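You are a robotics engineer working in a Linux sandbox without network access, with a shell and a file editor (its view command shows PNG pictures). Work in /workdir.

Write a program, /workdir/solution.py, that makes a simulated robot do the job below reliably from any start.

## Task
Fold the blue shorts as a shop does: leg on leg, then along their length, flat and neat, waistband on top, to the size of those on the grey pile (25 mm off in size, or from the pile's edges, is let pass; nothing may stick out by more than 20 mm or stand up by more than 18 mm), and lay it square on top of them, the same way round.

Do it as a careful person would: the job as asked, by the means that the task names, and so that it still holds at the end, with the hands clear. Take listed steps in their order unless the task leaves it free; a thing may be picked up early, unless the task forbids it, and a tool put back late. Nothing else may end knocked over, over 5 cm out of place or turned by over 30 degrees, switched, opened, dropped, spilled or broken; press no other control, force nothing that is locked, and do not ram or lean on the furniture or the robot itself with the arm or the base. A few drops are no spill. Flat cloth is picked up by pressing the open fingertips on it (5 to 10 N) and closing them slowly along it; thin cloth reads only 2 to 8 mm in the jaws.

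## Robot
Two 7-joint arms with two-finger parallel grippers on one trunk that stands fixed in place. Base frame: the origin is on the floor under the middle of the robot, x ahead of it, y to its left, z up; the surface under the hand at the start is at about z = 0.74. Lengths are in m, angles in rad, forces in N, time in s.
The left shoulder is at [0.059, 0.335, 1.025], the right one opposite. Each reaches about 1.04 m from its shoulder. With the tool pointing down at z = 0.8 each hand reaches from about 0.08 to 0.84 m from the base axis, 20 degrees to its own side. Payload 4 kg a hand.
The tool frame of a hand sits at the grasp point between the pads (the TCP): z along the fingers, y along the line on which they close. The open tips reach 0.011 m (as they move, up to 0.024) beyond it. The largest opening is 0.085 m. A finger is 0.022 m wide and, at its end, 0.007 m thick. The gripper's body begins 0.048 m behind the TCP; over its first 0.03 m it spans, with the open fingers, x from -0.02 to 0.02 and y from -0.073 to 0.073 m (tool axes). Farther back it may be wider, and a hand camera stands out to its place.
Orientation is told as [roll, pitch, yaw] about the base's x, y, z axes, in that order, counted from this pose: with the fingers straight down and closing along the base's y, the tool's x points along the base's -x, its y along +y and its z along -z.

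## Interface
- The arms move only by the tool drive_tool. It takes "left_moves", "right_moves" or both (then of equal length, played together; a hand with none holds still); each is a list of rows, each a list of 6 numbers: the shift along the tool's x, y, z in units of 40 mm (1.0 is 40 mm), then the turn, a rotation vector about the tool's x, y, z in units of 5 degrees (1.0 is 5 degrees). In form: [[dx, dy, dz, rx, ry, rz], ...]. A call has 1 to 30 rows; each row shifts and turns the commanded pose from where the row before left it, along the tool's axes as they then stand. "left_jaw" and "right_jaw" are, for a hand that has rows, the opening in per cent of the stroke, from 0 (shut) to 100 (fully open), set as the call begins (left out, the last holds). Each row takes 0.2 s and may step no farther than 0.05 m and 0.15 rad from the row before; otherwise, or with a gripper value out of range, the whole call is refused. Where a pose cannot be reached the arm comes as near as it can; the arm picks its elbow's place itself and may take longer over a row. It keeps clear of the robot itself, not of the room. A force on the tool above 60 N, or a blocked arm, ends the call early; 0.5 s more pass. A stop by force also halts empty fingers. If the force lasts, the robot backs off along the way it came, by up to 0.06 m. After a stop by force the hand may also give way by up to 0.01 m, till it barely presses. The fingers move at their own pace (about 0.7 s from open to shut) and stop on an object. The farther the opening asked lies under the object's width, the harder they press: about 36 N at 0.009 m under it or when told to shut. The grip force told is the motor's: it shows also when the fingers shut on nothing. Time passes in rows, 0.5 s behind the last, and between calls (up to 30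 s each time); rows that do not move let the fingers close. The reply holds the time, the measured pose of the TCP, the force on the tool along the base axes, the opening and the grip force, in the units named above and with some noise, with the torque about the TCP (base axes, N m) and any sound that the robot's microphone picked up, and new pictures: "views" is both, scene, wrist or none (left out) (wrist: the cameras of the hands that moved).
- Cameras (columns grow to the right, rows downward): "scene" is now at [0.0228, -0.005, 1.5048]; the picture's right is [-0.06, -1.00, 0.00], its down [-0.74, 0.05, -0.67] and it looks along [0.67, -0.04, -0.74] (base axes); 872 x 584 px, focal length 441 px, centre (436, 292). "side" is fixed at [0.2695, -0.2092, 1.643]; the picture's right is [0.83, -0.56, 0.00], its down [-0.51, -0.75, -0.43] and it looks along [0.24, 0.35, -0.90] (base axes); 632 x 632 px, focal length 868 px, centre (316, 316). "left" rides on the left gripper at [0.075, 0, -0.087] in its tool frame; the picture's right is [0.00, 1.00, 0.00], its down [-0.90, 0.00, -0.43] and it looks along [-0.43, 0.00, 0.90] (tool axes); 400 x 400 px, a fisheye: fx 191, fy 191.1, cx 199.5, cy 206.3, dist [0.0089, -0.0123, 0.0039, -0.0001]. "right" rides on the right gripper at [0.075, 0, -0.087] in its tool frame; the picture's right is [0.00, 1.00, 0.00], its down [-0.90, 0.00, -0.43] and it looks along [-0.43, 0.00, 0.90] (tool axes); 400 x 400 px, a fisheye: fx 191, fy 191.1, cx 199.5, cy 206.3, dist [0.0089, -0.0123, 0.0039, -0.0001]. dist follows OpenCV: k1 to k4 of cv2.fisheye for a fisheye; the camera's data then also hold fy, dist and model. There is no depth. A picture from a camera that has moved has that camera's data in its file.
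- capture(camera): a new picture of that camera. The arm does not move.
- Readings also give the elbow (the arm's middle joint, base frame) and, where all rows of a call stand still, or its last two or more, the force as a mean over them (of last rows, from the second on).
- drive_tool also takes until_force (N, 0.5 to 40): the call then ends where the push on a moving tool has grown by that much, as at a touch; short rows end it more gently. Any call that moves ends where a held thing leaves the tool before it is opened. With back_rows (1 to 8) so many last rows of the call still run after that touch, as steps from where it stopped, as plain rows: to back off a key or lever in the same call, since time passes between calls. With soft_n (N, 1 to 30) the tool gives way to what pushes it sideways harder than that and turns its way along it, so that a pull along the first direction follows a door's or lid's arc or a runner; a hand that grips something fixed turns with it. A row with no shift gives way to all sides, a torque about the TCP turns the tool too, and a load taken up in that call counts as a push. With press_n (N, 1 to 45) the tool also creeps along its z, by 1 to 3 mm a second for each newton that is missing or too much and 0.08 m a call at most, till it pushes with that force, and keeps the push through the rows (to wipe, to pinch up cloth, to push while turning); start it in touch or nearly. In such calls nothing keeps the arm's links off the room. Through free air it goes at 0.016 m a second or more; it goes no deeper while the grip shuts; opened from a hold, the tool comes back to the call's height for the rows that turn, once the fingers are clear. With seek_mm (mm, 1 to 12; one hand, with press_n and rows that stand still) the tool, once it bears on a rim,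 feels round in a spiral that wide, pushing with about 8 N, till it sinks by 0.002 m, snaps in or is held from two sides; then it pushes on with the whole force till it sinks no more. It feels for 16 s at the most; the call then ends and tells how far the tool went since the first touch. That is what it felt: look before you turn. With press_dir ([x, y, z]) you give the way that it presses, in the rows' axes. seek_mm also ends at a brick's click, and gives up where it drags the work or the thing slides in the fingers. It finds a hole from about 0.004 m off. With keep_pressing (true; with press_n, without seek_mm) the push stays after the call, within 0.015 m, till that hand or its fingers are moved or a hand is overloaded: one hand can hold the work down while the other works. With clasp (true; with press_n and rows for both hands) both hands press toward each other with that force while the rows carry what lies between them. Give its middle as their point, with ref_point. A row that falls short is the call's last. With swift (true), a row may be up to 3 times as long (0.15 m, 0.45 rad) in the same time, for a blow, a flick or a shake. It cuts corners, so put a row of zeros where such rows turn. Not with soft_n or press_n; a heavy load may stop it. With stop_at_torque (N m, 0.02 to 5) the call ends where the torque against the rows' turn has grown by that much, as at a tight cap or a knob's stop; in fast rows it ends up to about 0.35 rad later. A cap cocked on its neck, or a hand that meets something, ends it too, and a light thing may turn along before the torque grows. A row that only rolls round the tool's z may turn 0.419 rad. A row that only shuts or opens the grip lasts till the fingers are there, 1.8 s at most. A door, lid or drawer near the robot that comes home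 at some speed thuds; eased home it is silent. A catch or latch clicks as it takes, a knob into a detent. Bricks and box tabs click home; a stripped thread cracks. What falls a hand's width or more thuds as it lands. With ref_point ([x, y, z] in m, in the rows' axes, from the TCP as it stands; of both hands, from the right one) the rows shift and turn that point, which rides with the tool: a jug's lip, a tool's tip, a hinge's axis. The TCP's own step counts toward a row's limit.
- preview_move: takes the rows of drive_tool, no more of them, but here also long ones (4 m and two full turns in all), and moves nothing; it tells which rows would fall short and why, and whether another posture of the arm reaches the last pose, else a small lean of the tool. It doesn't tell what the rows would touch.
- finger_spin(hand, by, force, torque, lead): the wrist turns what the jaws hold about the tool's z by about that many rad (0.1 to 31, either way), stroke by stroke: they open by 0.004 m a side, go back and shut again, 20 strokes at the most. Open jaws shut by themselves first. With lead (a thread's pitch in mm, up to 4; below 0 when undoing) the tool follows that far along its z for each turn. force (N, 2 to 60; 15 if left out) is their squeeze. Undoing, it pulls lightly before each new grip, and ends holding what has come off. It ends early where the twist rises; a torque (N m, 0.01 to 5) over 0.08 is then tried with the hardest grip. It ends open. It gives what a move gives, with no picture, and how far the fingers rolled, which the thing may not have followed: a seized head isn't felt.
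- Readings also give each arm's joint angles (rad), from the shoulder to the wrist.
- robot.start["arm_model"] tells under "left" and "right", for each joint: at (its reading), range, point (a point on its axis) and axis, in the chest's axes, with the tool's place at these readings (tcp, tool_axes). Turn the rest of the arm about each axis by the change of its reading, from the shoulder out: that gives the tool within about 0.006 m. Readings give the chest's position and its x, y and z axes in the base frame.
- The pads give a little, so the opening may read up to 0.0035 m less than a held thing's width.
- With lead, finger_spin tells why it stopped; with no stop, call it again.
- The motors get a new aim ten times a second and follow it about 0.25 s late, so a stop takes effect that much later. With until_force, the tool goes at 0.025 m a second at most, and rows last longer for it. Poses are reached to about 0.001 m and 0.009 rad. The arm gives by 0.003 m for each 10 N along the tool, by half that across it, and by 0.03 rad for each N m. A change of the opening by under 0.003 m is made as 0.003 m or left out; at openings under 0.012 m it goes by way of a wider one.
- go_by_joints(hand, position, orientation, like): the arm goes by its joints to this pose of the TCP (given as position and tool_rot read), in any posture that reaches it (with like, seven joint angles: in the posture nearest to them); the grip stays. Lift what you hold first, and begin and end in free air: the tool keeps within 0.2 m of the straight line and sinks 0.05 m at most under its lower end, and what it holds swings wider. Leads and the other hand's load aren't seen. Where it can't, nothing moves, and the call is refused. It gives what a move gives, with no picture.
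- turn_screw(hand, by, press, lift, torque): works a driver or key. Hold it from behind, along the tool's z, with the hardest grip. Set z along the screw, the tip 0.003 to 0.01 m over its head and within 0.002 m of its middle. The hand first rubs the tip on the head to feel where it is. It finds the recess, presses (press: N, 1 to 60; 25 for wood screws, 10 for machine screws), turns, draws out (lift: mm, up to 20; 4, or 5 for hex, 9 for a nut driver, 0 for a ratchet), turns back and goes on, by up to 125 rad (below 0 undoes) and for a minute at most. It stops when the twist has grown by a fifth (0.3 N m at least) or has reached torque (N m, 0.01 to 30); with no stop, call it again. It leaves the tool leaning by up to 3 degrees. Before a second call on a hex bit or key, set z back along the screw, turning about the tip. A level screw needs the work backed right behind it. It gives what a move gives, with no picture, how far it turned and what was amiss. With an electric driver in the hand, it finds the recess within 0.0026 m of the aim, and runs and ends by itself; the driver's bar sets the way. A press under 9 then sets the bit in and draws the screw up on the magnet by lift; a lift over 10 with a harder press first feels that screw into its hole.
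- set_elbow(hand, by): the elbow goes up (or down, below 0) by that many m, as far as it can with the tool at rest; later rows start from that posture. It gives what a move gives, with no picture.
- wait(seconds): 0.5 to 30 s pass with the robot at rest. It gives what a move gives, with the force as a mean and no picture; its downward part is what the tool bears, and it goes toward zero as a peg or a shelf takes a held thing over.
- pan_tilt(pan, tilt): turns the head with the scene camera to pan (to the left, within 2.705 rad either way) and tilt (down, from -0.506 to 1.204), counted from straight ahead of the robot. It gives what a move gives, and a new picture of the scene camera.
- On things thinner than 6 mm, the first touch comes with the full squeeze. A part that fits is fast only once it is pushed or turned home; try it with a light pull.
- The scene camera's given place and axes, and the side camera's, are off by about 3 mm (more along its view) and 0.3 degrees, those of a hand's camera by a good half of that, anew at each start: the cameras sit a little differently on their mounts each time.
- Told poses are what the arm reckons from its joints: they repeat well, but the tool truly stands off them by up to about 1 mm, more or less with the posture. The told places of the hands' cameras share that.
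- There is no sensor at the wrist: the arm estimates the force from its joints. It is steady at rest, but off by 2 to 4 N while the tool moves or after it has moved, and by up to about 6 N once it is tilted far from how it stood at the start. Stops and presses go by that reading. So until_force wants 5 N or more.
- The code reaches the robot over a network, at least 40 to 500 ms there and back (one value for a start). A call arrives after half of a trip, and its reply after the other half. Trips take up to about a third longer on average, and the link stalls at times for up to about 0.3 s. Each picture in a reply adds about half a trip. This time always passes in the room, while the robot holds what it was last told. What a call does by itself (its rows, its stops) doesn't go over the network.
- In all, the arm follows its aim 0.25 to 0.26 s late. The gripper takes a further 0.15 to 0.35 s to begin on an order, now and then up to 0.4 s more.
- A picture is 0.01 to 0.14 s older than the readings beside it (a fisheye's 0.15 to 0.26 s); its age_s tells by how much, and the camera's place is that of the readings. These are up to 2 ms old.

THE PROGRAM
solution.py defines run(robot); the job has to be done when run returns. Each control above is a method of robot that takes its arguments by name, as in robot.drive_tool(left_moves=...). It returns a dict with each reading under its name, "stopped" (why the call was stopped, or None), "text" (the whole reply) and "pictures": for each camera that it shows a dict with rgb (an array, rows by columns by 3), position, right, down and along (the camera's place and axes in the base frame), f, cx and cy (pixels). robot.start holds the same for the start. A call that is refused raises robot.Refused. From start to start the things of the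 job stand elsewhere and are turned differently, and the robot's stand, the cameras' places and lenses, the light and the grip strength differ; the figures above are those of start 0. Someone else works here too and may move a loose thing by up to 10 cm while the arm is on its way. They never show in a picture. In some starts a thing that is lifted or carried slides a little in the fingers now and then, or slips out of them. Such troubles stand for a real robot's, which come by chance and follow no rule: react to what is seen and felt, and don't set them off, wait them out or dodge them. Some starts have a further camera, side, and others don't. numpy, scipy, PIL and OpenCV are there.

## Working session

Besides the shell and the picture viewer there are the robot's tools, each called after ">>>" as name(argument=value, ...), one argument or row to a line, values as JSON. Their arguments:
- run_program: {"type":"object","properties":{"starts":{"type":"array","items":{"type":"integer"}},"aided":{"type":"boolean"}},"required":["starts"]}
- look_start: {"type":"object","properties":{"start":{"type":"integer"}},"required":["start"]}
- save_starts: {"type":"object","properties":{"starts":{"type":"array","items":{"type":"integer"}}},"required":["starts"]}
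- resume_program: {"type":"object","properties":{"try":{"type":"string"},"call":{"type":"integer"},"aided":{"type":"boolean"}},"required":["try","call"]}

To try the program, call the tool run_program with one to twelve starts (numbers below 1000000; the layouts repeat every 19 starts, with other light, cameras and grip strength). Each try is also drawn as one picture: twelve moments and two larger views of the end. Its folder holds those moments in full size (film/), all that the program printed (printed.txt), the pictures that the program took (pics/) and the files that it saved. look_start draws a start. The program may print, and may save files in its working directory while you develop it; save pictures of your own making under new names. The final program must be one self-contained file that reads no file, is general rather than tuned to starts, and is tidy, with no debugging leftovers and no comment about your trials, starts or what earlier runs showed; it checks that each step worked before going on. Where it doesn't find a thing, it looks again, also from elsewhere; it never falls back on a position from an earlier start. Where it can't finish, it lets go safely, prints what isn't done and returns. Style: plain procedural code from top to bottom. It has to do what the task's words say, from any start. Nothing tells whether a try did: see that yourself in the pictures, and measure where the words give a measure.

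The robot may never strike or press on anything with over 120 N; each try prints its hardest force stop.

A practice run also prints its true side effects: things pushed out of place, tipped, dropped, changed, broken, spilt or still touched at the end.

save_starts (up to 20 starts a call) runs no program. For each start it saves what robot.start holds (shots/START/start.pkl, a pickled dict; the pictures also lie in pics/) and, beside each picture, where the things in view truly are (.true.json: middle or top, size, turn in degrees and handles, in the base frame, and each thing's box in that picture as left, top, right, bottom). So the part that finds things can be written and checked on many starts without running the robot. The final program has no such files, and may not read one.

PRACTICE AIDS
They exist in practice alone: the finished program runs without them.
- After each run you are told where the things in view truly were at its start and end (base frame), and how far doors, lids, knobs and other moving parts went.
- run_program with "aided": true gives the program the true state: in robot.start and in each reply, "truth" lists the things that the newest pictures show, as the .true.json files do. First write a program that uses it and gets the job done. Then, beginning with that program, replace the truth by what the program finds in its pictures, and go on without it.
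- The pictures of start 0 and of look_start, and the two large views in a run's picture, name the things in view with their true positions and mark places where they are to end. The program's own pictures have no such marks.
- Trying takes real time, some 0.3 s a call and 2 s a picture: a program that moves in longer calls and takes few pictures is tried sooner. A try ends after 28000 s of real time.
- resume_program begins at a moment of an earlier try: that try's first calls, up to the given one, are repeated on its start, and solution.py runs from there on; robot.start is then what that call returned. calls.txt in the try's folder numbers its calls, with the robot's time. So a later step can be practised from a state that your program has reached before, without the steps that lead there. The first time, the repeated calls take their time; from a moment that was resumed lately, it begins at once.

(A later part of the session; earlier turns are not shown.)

View /workdir/dev/v.png

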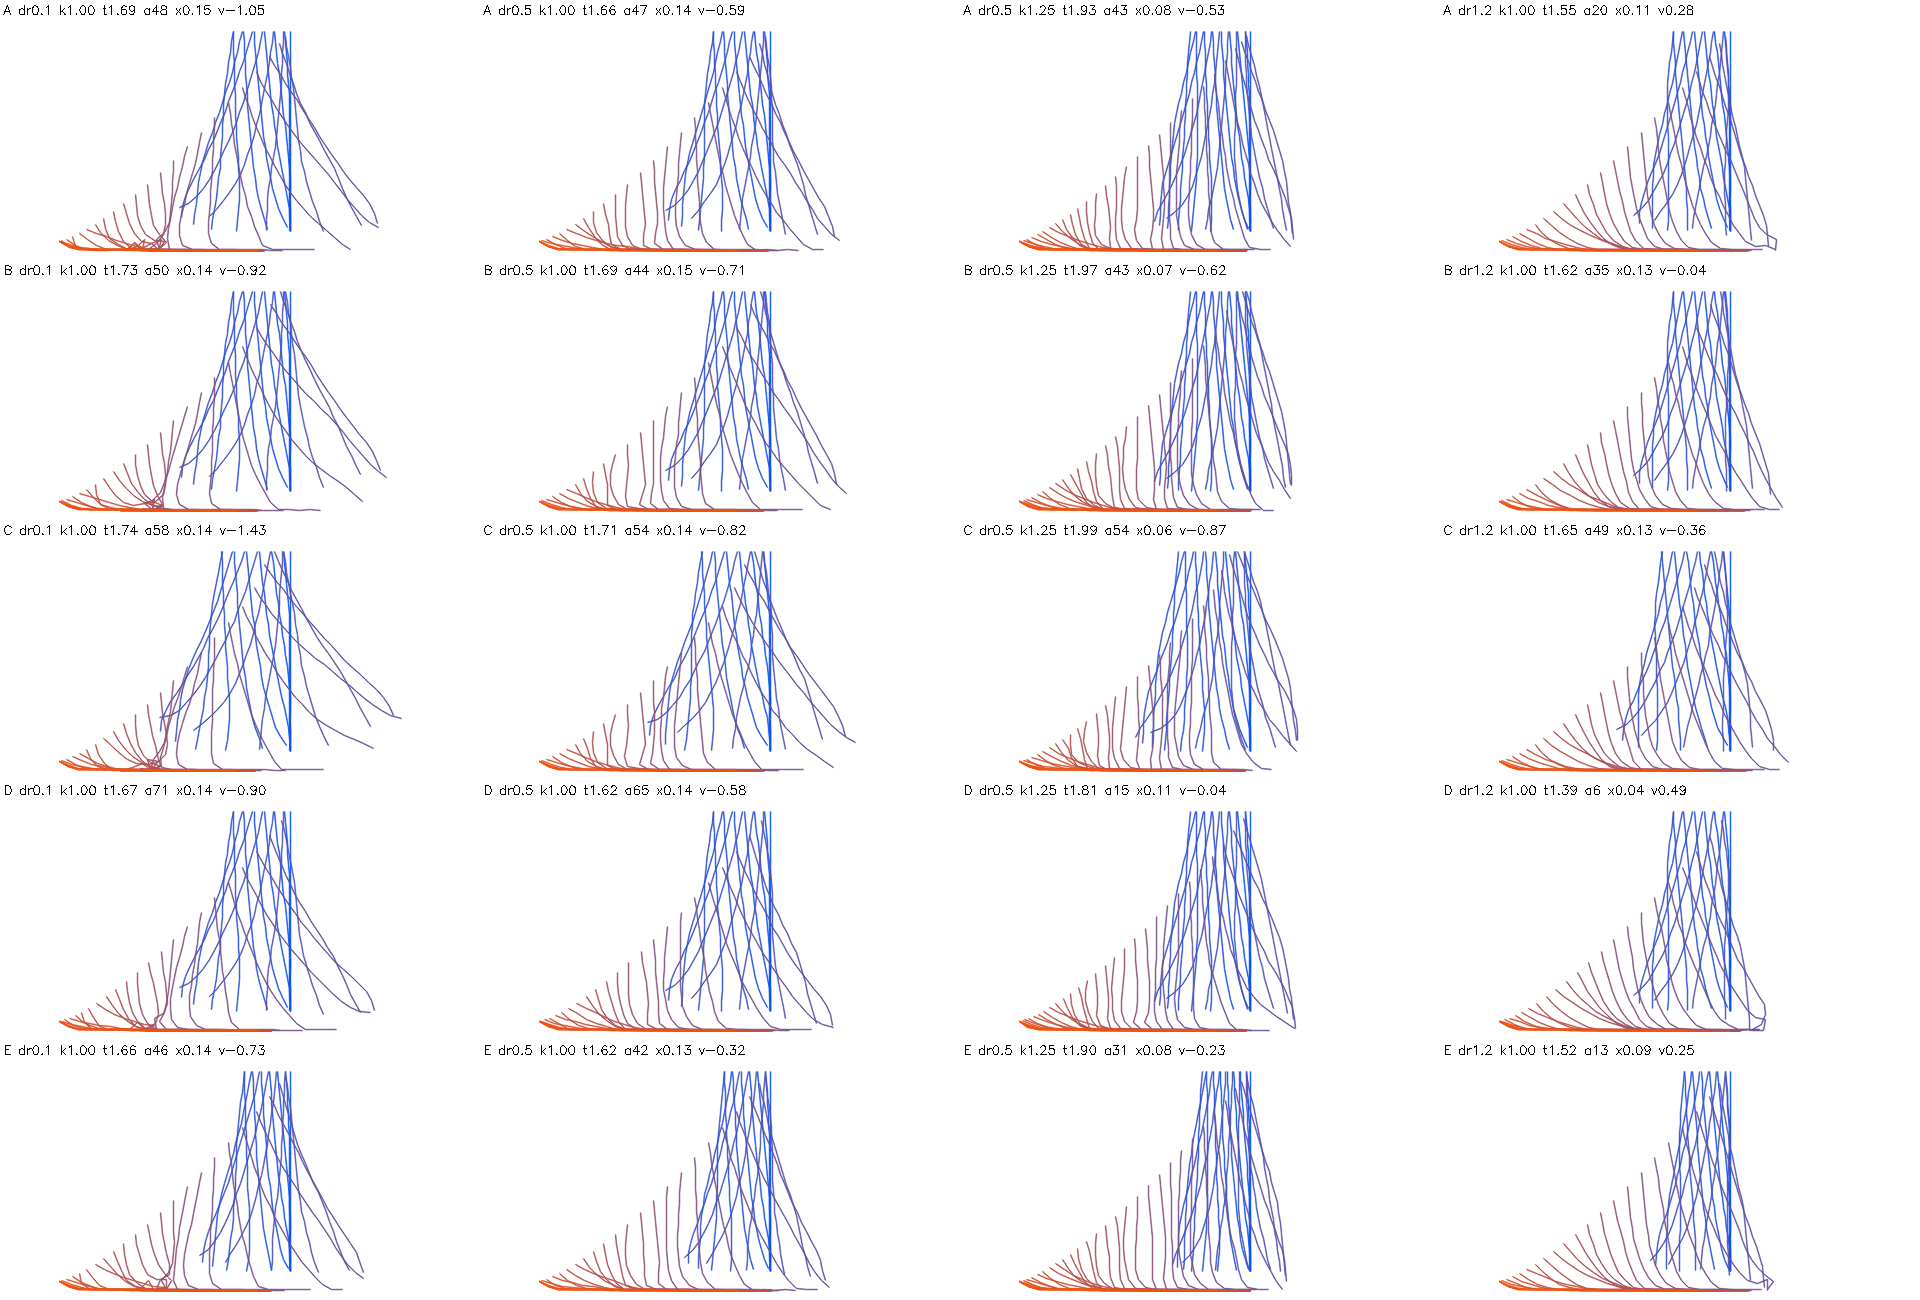

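```bash
cd /workdir; awk -F'[[|]' '$2>=172 && $2<=199' runs/034_start124/log.txt | grep -v -E "PIC" | cut -c1-290; echo; awk -F'[[|]' '$2>=142 && $2<=167' runs/034_start123/log.txt | grep -E "edge|drawn|press|TRUTH" | cut -c1-290
```

```text
[172|407.6|2630]    TRUTH 0.769 0.5 [[0.938, -0.159, 0.741], [0.907, -0.237, 0.756], [0.475, -0.051, 0.748], [0.507, -0.044, 0.745]] [0.492, 0.12, 0.745] [[0.492, 0.12, 0.745], [0.475, -0.051, 0.748], [0.917, -0.234, 0.748], [0.954, 0.035, 0.744]]
[172|407.6|2630] HALF [0.497, 0.121, -0.099] 0.882 0.118 [[-0.008, -0.305], [0.479, 0.003]]
[172|407.6|2630] leg -1 [0.45, 0.308] [0.465, 0.051] 0.274 0.357
[172|407.6|2630] width 0.314 0.006
[173|411.3|2636]    TRUTH 0.769 0.5 [[0.938, -0.159, 0.741], [0.907, -0.237, 0.756], [0.475, -0.051, 0.748], [0.507, -0.044, 0.745]] [0.492, 0.12, 0.745] [[0.492, 0.12, 0.745], [0.475, -0.051, 0.748], [0.917, -0.234, 0.748], [0.954, 0.035, 0.744]]
[173|411.3|2636]   drive 10 views=wrist left_ja=76 right_j=76 swift=True  ('l', [0.52, 0.11, 0.848, 0.011, -0.554, -1.683], [-2.0, -0.9, -2.0], 0.0648, [-0.5, -1.2, 0.9]) ('r', [0.507, -0.035, 0.848, 0.113, 0.542, 1.498], [0.6, -0.3, 0.3], 0.0648, [-0.4, -1.2, 0.2])
[174|412.9|2641]   drive 3   ('l', [0.518, 0.11, 0.765, 0.011, -0.554, -1.683], [-0.2, -1.0, 8.9], 0.0653, [-0.5, -1.0, 0.9]) ('r', [0.5, -0.035, 0.765, 0.113, 0.542, 1.498], [0.6, 0.6, 7.1], 0.0648, [-0.3, -1.0, 0.1])
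[175|413.9|2647]   drive 2 press_n=6  ('l', [0.519, 0.108, 0.763, 0.011, -0.554, -1.687], [-0.1, -1.0, 8.9], 0.0655, [-0.5, -1.0, 0.9]) ('r', [0.498, -0.035, 0.763, 0.11, 0.545, 1.501], [0.6, 0.7, 7.1], 0.0648, [-0.3, -1.0, 0.1])
[176|415.1|2655]   drive 3 press_n=6 left_ja=57 right_j=57  ('l', [0.522, 0.112, 0.766, 0.025, -0.559, -1.689], [-2.4, -1.6, 6.8], 0.0473, [-0.5, -1.0, 0.9]) ('r', [0.502, -0.037, 0.766, 0.128, 0.542, 1.508], [-0.8, 1.4, 4.9], 0.0492, [-0.3, -1.0, 0.1])
[177|416.8|2667]   drive 3 press_n=6 left_ja=38 right_j=38  ('l', [0.528, 0.113, 0.768, 0.063, -0.558, -1.702], [-6.9, -1.7, 9.0], 0.0304, [-0.5, -1.0, 0.9]) ('r', [0.511, -0.037, 0.768, 0.164, 0.534, 1.509], [-2.7, -0.8, 6.3], 0.03, [-0.3, -1.0, 0.0])
[178|418.6|2682]   drive 3 press_n=6 left_ja=19 right_j=19  ('l', [0.532, 0.113, 0.768, 0.141, -0.568, -1.719], [-3.1, -1.6, 5.2], 0.0151, [-0.5, -0.9, 0.9]) ('r', [0.514, -0.039, 0.768, 0.248, 0.54, 1.536], [1.4, 2.3, 3.5], 0.0149, [-0.2, -0.9, -0.5])
[179|420.2|2698]   drive 3 press_n=6 left_ja=0 right_j=0  ('l', [0.535, 0.111, 0.77, 0.261, -0.591, -1.768], [-0.1, -2.3, 7.1], 0.0048, [-0.4, -0.7, 0.8]) ('r', [0.514, -0.038, 0.768, 0.354, 0.529, 1.585], [0.7, 1.3, 6.0], 0.0067, [-0.3, -1.0, -0.6])
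[179|420.2|2698] LOST fold_length Lost('the fingers did not catch all layers')
[181|424.4|2733]   drive 1 left_ja=47 right_j=47  ('l', [0.535, 0.111, 0.77, 0.261, -0.591, -1.768], [0.8, -0.7, -0.2], 0.0404, [-0.4, -0.7, 0.8]) ('r', [0.514, -0.038, 0.768, 0.354, 0.529, 1.585], [1.6, 0.7, 3.5], 0.0408, [-0.3, -1.0, -0.6])
[182|426.5|2741]   drive 2   ('l', [0.525, 0.133, 0.852, 0.261, -0.591, -1.768], [-0.2, -0.6, -1.2], 0.0404, [-0.6, -1.0, 0.9]) ('r', [0.501, -0.058, 0.85, 0.354, 0.529, 1.585], [1.7, 0.4, 0.1], 0.0408, [-0.3, -1.0, -0.5])
[183|430.8|2745]   drive 10 swift=True  ('l', [0.38, 0.57, 1.08, 0.0, 0.0, 0.0], [-1.5, -2.2, -0.8], 0.0404, [-1.4, -1.0, 0.3]) ('r', [0.38, -0.57, 1.08, 0.0, 0.0, 0.0], [1.1, -0.4, -0.8], 0.0408, [-1.5, -1.4, 0.1])
[184|430.8|2747]    TRUTH 0.774 0.49 [[0.933, -0.16, 0.741], [0.898, -0.236, 0.754], [0.493, -0.052, 0.748], [0.508, -0.043, 0.754]] [0.518, 0.114, 0.746] [[0.513, 0.121, 0.749], [0.493, -0.052, 0.748], [0.907, -0.232, 0.746], [0.949, 0.036, 0.745]]
[184|430.8|2747] HALF [0.504, 0.125, -0.116] 0.894 0.115 [[-0.006, -0.301], [0.47, 0.004]]
[184|430.8|2747] leg -1 [0.438, 0.303] [0.453, 0.044] 0.28 0.351
[184|430.8|2747] width 0.314 0.014
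[185|434.5|2752]    TRUTH 0.774 0.49 [[0.933, -0.16, 0.741], [0.898, -0.236, 0.754], [0.493, -0.052, 0.748], [0.508, -0.043, 0.754]] [0.518, 0.114, 0.746] [[0.513, 0.121, 0.749], [0.493, -0.052, 0.748], [0.907, -0.232, 0.746], [0.949, 0.036, 0.745]]
[185|434.5|2752]   drive 10 views=wrist left_ja=76 right_j=76 swift=True  ('l', [0.527, 0.112, 0.848, 0.006, -0.554, -1.693], [-2.6, -1.2, -0.3], 0.0655, [-0.5, -1.2, 0.9]) ('r', [0.512, -0.037, 0.848, 0.118, 0.541, 1.488], [1.5, 1.4, 0.1], 0.0655, [-0.4, -1.2, 0.3])
[186|436.0|2756]   drive 3   ('l', [0.54, 0.111, 0.765, 0.006, -0.554, -1.693], [-1.2, 2.6, 3.7], 0.066, [-0.5, -1.1, 0.9]) ('r', [0.517, -0.037, 0.765, 0.118, 0.541, 1.488], [1.7, 1.6, 0.8], 0.0655, [-0.3, -1.0, 0.2])
[187|437.1|2763]   drive 2 press_n=6  ('l', [0.54, 0.114, 0.762, 0.002, -0.547, -1.682], [-1.3, 2.8, 4.9], 0.066, [-0.5, -1.1, 0.9]) ('r', [0.518, -0.039, 0.762, 0.116, 0.539, 1.485], [1.0, -2.7, 6.4], 0.066, [-0.3, -1.0, 0.2])
[188|439.0|2777]   drive 3 press_n=6 left_ja=57 right_j=57  ('l', [0.544, 0.112, 0.766, 0.015, -0.556, -1.702], [-5.1, 0.9, 4.5], 0.0496, [-0.5, -1.1, 0.9]) ('r', [0.521, -0.038, 0.766, 0.137, 0.538, 1.49], [-0.9, 0.0, 7.9], 0.0475, [-0.3, -1.0, 0.2])
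[189|440.7|2790]   drive 3 press_n=6 left_ja=38 right_j=38  ('l', [0.55, 0.112, 0.768, 0.055, -0.559, -1.712], [-6.1, 0.1, 5.8], 0.0316, [-0.5, -1.1, 0.9]) ('r', [0.525, -0.039, 0.768, 0.164, 0.542, 1.503], [-3.1, 1.5, 6.8], 0.0319, [-0.3, -1.0, 0.1])
[190|442.4|2807]   drive 3 press_n=6 left_ja=19 right_j=19  ('l', [0.555, 0.111, 0.768, 0.144, -0.579, -1.73], [-3.9, -1.4, 7.4], 0.0132, [-0.5, -1.0, 0.9]) ('r', [0.53, -0.042, 0.768, 0.251, 0.535, 1.536], [-3.1, 0.7, 8.7], 0.0163, [-0.2, -0.8, -0.3])
[191|444.1|2821]   drive 3 press_n=6 left_ja=0 right_j=0  ('l', [0.555, 0.112, 0.768, 0.251, -0.588, -1.772], [-3.9, -3.6, 6.7], 0.0072, [-0.4, -0.8, 0.8]) ('r', [0.533, -0.042, 0.768, 0.365, 0.524, 1.56], [-0.4, 1.4, 4.6], 0.0084, [-0.3, -1.0, -0.6])
[191|444.1|2821] edge 0.0 {'left': np.float64(0.01339685183751863), 'right': np.float64(0.005489093901919553)} {'left': np.float64(-0.01912741451017884), 'right': np.float64(-0.15064646216199196)}
[191|444.1|2821] drawn 0.0 -0.102
[192|450.7|2890]   drive 26   ('l', [0.969, 0.068, 0.785, 0.907, -0.634, -1.937], [-1.2, -4.4, 3.0], 0.0067, [-0.1, -1.2, 1.8]) ('r', [0.963, -0.086, 0.788, 0.824, 0.479, 1.699], [-0.4, 1.9, 1.0], 0.0072, [0.2, 0.0, -0.8])
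[193|452.8|2905]   drive 1 left_ja=41 right_j=41  ('l', [0.969, 0.068, 0.785, 0.907, -0.634, -1.937], [0.0, -1.3, 1.6], 0.0348, [-0.1, -1.2, 1.8]) ('r', [0.963, -0.086, 0.788, 0.824, 0.479, 1.699], [-0.2, -1.2, 0.7], 0.0352, [0.2, 0.0, -0.8])
[194|455.8|2925]   drive 7   ('l', [0.988, 0.084, 0.851, 0.993, -0.658, -1.937], [-1.6, -3.7, -0.3], 0.0348, [-0.1, -1.2, 1.9]) ('r', [0.983, -0.107, 0.859, 0.911, 0.501, 1.699], [0.9, -0.3, 1.0], 0.0352, [0.1, -0.0, -0.7])
[195|460.0|2932]   drive 13 swift=True  ('l', [0.38, 0.57, 1.08, 0.0, 0.0, 0.0], [-0.1, -1.0, -0.1], 0.0348, [-1.1, -0.6, 0.5]) ('r', [0.38, -0.57, 1.08, 0.0, 0.0, 0.0], [0.9, -0.2, 1.6], 0.0352, [0.1, 0.9, -2.3])
[196|463.2|2935] posture left [0.38, 0.57, 1.08, 0.001, -0.0, -0.004] [-1.459, 0.466, -1.267, 1.482, 0.443, 1.515, 0.202]
[197|476.9|2947] posture right [0.38, -0.57, 1.08, -0.002, 0.002, -0.004] [-1.456, 0.466, -1.262, 1.477, 0.44, 1.52, 0.201]
[198|476.9|2949]    TRUTH 0.777 0.31 [[0.934, -0.159, 0.741], [0.887, -0.232, 0.753], [1.066, -0.13, 0.777], [1.046, -0.119, 0.756]] [1.101, 0.031, 0.762] [[0.867, 0.118, 0.75], [0.781, -0.178, 0.753], [0.897, -0.231, 0.746], [1.113, 0.035, 0.752]]
[199|479.8|2953]    TRUTH 0.777 0.31 [[0.934, -0.159, 0.741], [0.887, -0.232, 0.753], [1.066, -0.13, 0.777], [1.046, -0.119, 0.756]] [1.101, 0.031, 0.762] [[0.867, 0.118, 0.75], [0.781, -0.178, 0.753], [0.897, -0.231, 0.746], [1.113, 0.035, 0.752]]
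[199|479.8|2953]   drive 9 views=wrist swift=True  ('l', [0.751, 0.033, 1.005, 0.412, -0.18, -0.412], [-1.1, -2.5, -0.7], 0.0348, [0.1, -0.9, -0.4])
[199|479.8|2953] FOLDED [0.957, -0.075, -0.308] 0.706 0.073 [0.3, 0.312]

[142|327.9|2148]    TRUTH 0.783 0.47 [[0.834, -0.084, 0.762], [0.857, -0.081, 0.742], [0.414, 0.006, 0.751], [0.398, 0.022, 0.758]] [0.419, 0.172, 0.757] [[0.402, 0.176, 0.75], [0.409, 0.0, 0.742], [0.851, -0.112, 0.747], [0.854, 0.162, 0.753]]
[143|330.9|2153]    TRUTH 0.783 0.47 [[0.834, -0.084, 0.762], [0.857, -0.081, 0.742], [0.414, 0.006, 0.751], [0.398, 0.022, 0.758]] [0.419, 0.172, 0.757] [[0.402, 0.176, 0.75], [0.409, 0.0, 0.742], [0.851, -0.112, 0.747], [0.854, 0.162, 0.753]]
[145|333.5|2170]   drive 2 press_n=6  ('l', [0.422, 0.174, 0.762, 0.058, -0.545, -1.585], [-1.6, -0.4, 6.4], 0.0662, [-0.6, -0.8, 0.9]) ('r', [0.414, 0.03, 0.762, 0.051, 0.545, 1.601], [-2.1, -0.7, 6.7], 0.0655, [-0.2, -1.1, -0.3])
[146|334.7|2183]   drive 3 press_n=6 left_ja=57 right_j=57  ('l', [0.425, 0.174, 0.766, 0.078, -0.55, -1.582], [-4.4, -1.4, 4.0], 0.0481, [-0.6, -0.8, 0.9]) ('r', [0.42, 0.028, 0.766, 0.068, 0.56, 1.603], [-4.5, 1.6, 2.5], 0.0488, [-0.2, -1.1, -0.3])
[147|336.4|2206]   drive 3 press_n=6 left_ja=38 right_j=38  ('l', [0.432, 0.174, 0.768, 0.121, -0.556, -1.602], [-6.0, -1.6, 6.9], 0.0311, [-0.6, -0.8, 0.9]) ('r', [0.426, 0.028, 0.767, 0.108, 0.548, 1.616], [-5.8, -0.4, 5.1], 0.0326, [-0.2, -1.1, -0.4])
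[148|338.2|2227]   drive 3 press_n=6 left_ja=19 right_j=19  ('l', [0.437, 0.176, 0.768, 0.202, -0.555, -1.625], [-5.8, -4.0, 4.4], 0.0144, [-0.5, -0.7, 0.9]) ('r', [0.432, 0.026, 0.768, 0.201, 0.557, 1.64], [-2.7, 2.3, 5.0], 0.0155, [-0.2, -1.1, -0.6])
[149|339.6|2242]   drive 3 press_n=6 left_ja=0 right_j=0  ('l', [0.44, 0.176, 0.769, 0.275, -0.555, -1.647], [-1.9, -2.2, 7.3], 0.0063, [-0.4, -0.5, 1.0]) ('r', [0.432, 0.026, 0.768, 0.306, 0.566, 1.679], [0.2, 1.5, 6.8], 0.0044, [-0.1, -1.2, -0.7])
[154|348.1|2298]    TRUTH 0.782 0.47 [[0.833, -0.082, 0.761], [0.857, -0.081, 0.742], [0.424, 0.006, 0.754], [0.418, 0.02, 0.756]] [0.428, 0.173, 0.753] [[0.422, 0.174, 0.742], [0.421, -0.001, 0.75], [0.85, -0.11, 0.747], [0.853, 0.163, 0.753]]
[155|351.2|2303]    TRUTH 0.782 0.47 [[0.833, -0.082, 0.761], [0.857, -0.081, 0.742], [0.424, 0.006, 0.754], [0.418, 0.02, 0.756]] [0.428, 0.173, 0.753] [[0.422, 0.174, 0.742], [0.421, -0.001, 0.75], [0.85, -0.11, 0.747], [0.853, 0.163, 0.753]]
[157|353.9|2320]   drive 2 press_n=6  ('l', [0.44, 0.173, 0.763, 0.066, -0.547, -1.573], [-0.8, -2.1, 6.5], 0.0651, [-0.6, -0.9, 0.9]) ('r', [0.419, 0.025, 0.762, 0.049, 0.547, 1.604], [-0.5, -0.2, 6.2], 0.0659, [-0.2, -1.1, -0.3])
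[158|355.1|2335]   drive 3 press_n=6 left_ja=57 right_j=57  ('l', [0.442, 0.172, 0.766, 0.078, -0.547, -1.577], [-5.4, -2.3, 5.5], 0.0477, [-0.6, -0.9, 0.9]) ('r', [0.424, 0.027, 0.766, 0.065, 0.552, 1.615], [-3.2, 0.7, 3.1], 0.0492, [-0.2, -1.1, -0.3])
[159|356.3|2353]   drive 3 press_n=6 left_ja=38 right_j=38  ('l', [0.45, 0.174, 0.768, 0.125, -0.552, -1.588], [-6.6, -0.7, 8.8], 0.0296, [-0.6, -0.8, 0.9]) ('r', [0.429, 0.024, 0.768, 0.105, 0.551, 1.625], [-3.5, 4.1, 3.3], 0.0326, [-0.2, -1.1, -0.4])
[160|358.1|2374]   drive 3 press_n=6 left_ja=19 right_j=19  ('l', [0.454, 0.174, 0.768, 0.206, -0.547, -1.619], [-4.3, -2.9, 6.0], 0.0155, [-0.5, -0.7, 0.8]) ('r', [0.433, 0.024, 0.768, 0.187, 0.557, 1.646], [-4.4, -0.5, 6.0], 0.0152, [-0.2, -1.1, -0.6])
[161|359.3|2391]   drive 3 press_n=6 left_ja=0 right_j=0  ('l', [0.456, 0.174, 0.768, 0.328, -0.557, -1.652], [-4.1, -3.2, 5.5], 0.0078, [-0.3, -0.4, 1.0]) ('r', [0.435, 0.024, 0.767, 0.296, 0.568, 1.684], [-1.3, 0.1, 5.3], 0.0067, [-0.2, -1.2, -0.7])
[161|359.3|2391] edge 0.0 {'left': np.float64(0.0059946683821647554), 'right': np.float64(-0.017057171676466736)} {'left': np.float64(-0.016330887608429278), 'right': np.float64(-0.14233088760842927)}
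[161|359.3|2391] drawn 0.0 0.017
[166|371.9|2501]    TRUTH 0.783 0.3 [[0.835, -0.083, 0.76], [0.857, -0.084, 0.743], [0.94, 0.01, 0.754], [0.954, 0.037, 0.756]] [0.934, 0.181, 0.755] [[0.941, 0.182, 0.755], [0.693, 0.173, 0.753], [0.689, -0.077, 0.754], [0.851, -0.111, 0.747]]
[167|374.8|2505]    TRUTH 0.783 0.3 [[0.835, -0.083, 0.76], [0.857, -0.084, 0.743], [0.94, 0.01, 0.754], [0.954, 0.037, 0.756]] [0.934, 0.181, 0.755] [[0.941, 0.182, 0.755], [0.693, 0.173, 0.753], [0.689, -0.077, 0.754], [0.851, -0.111, 0.747]]
```

```bash
cd /workdir; PX=480 COLS=4 HALF=0.25 python3 dev/pick.py 034_124:173:l 034_124:173:r 034_124:185:l 034_124:185:r 034_124:198:s:t 034_123:143:l 034_123:143:r 034_123:155:r 034_123:166:s:t 033_105:-1:s:t 034_123:183:r 034_128:235:r
```

```text
(no output)
```

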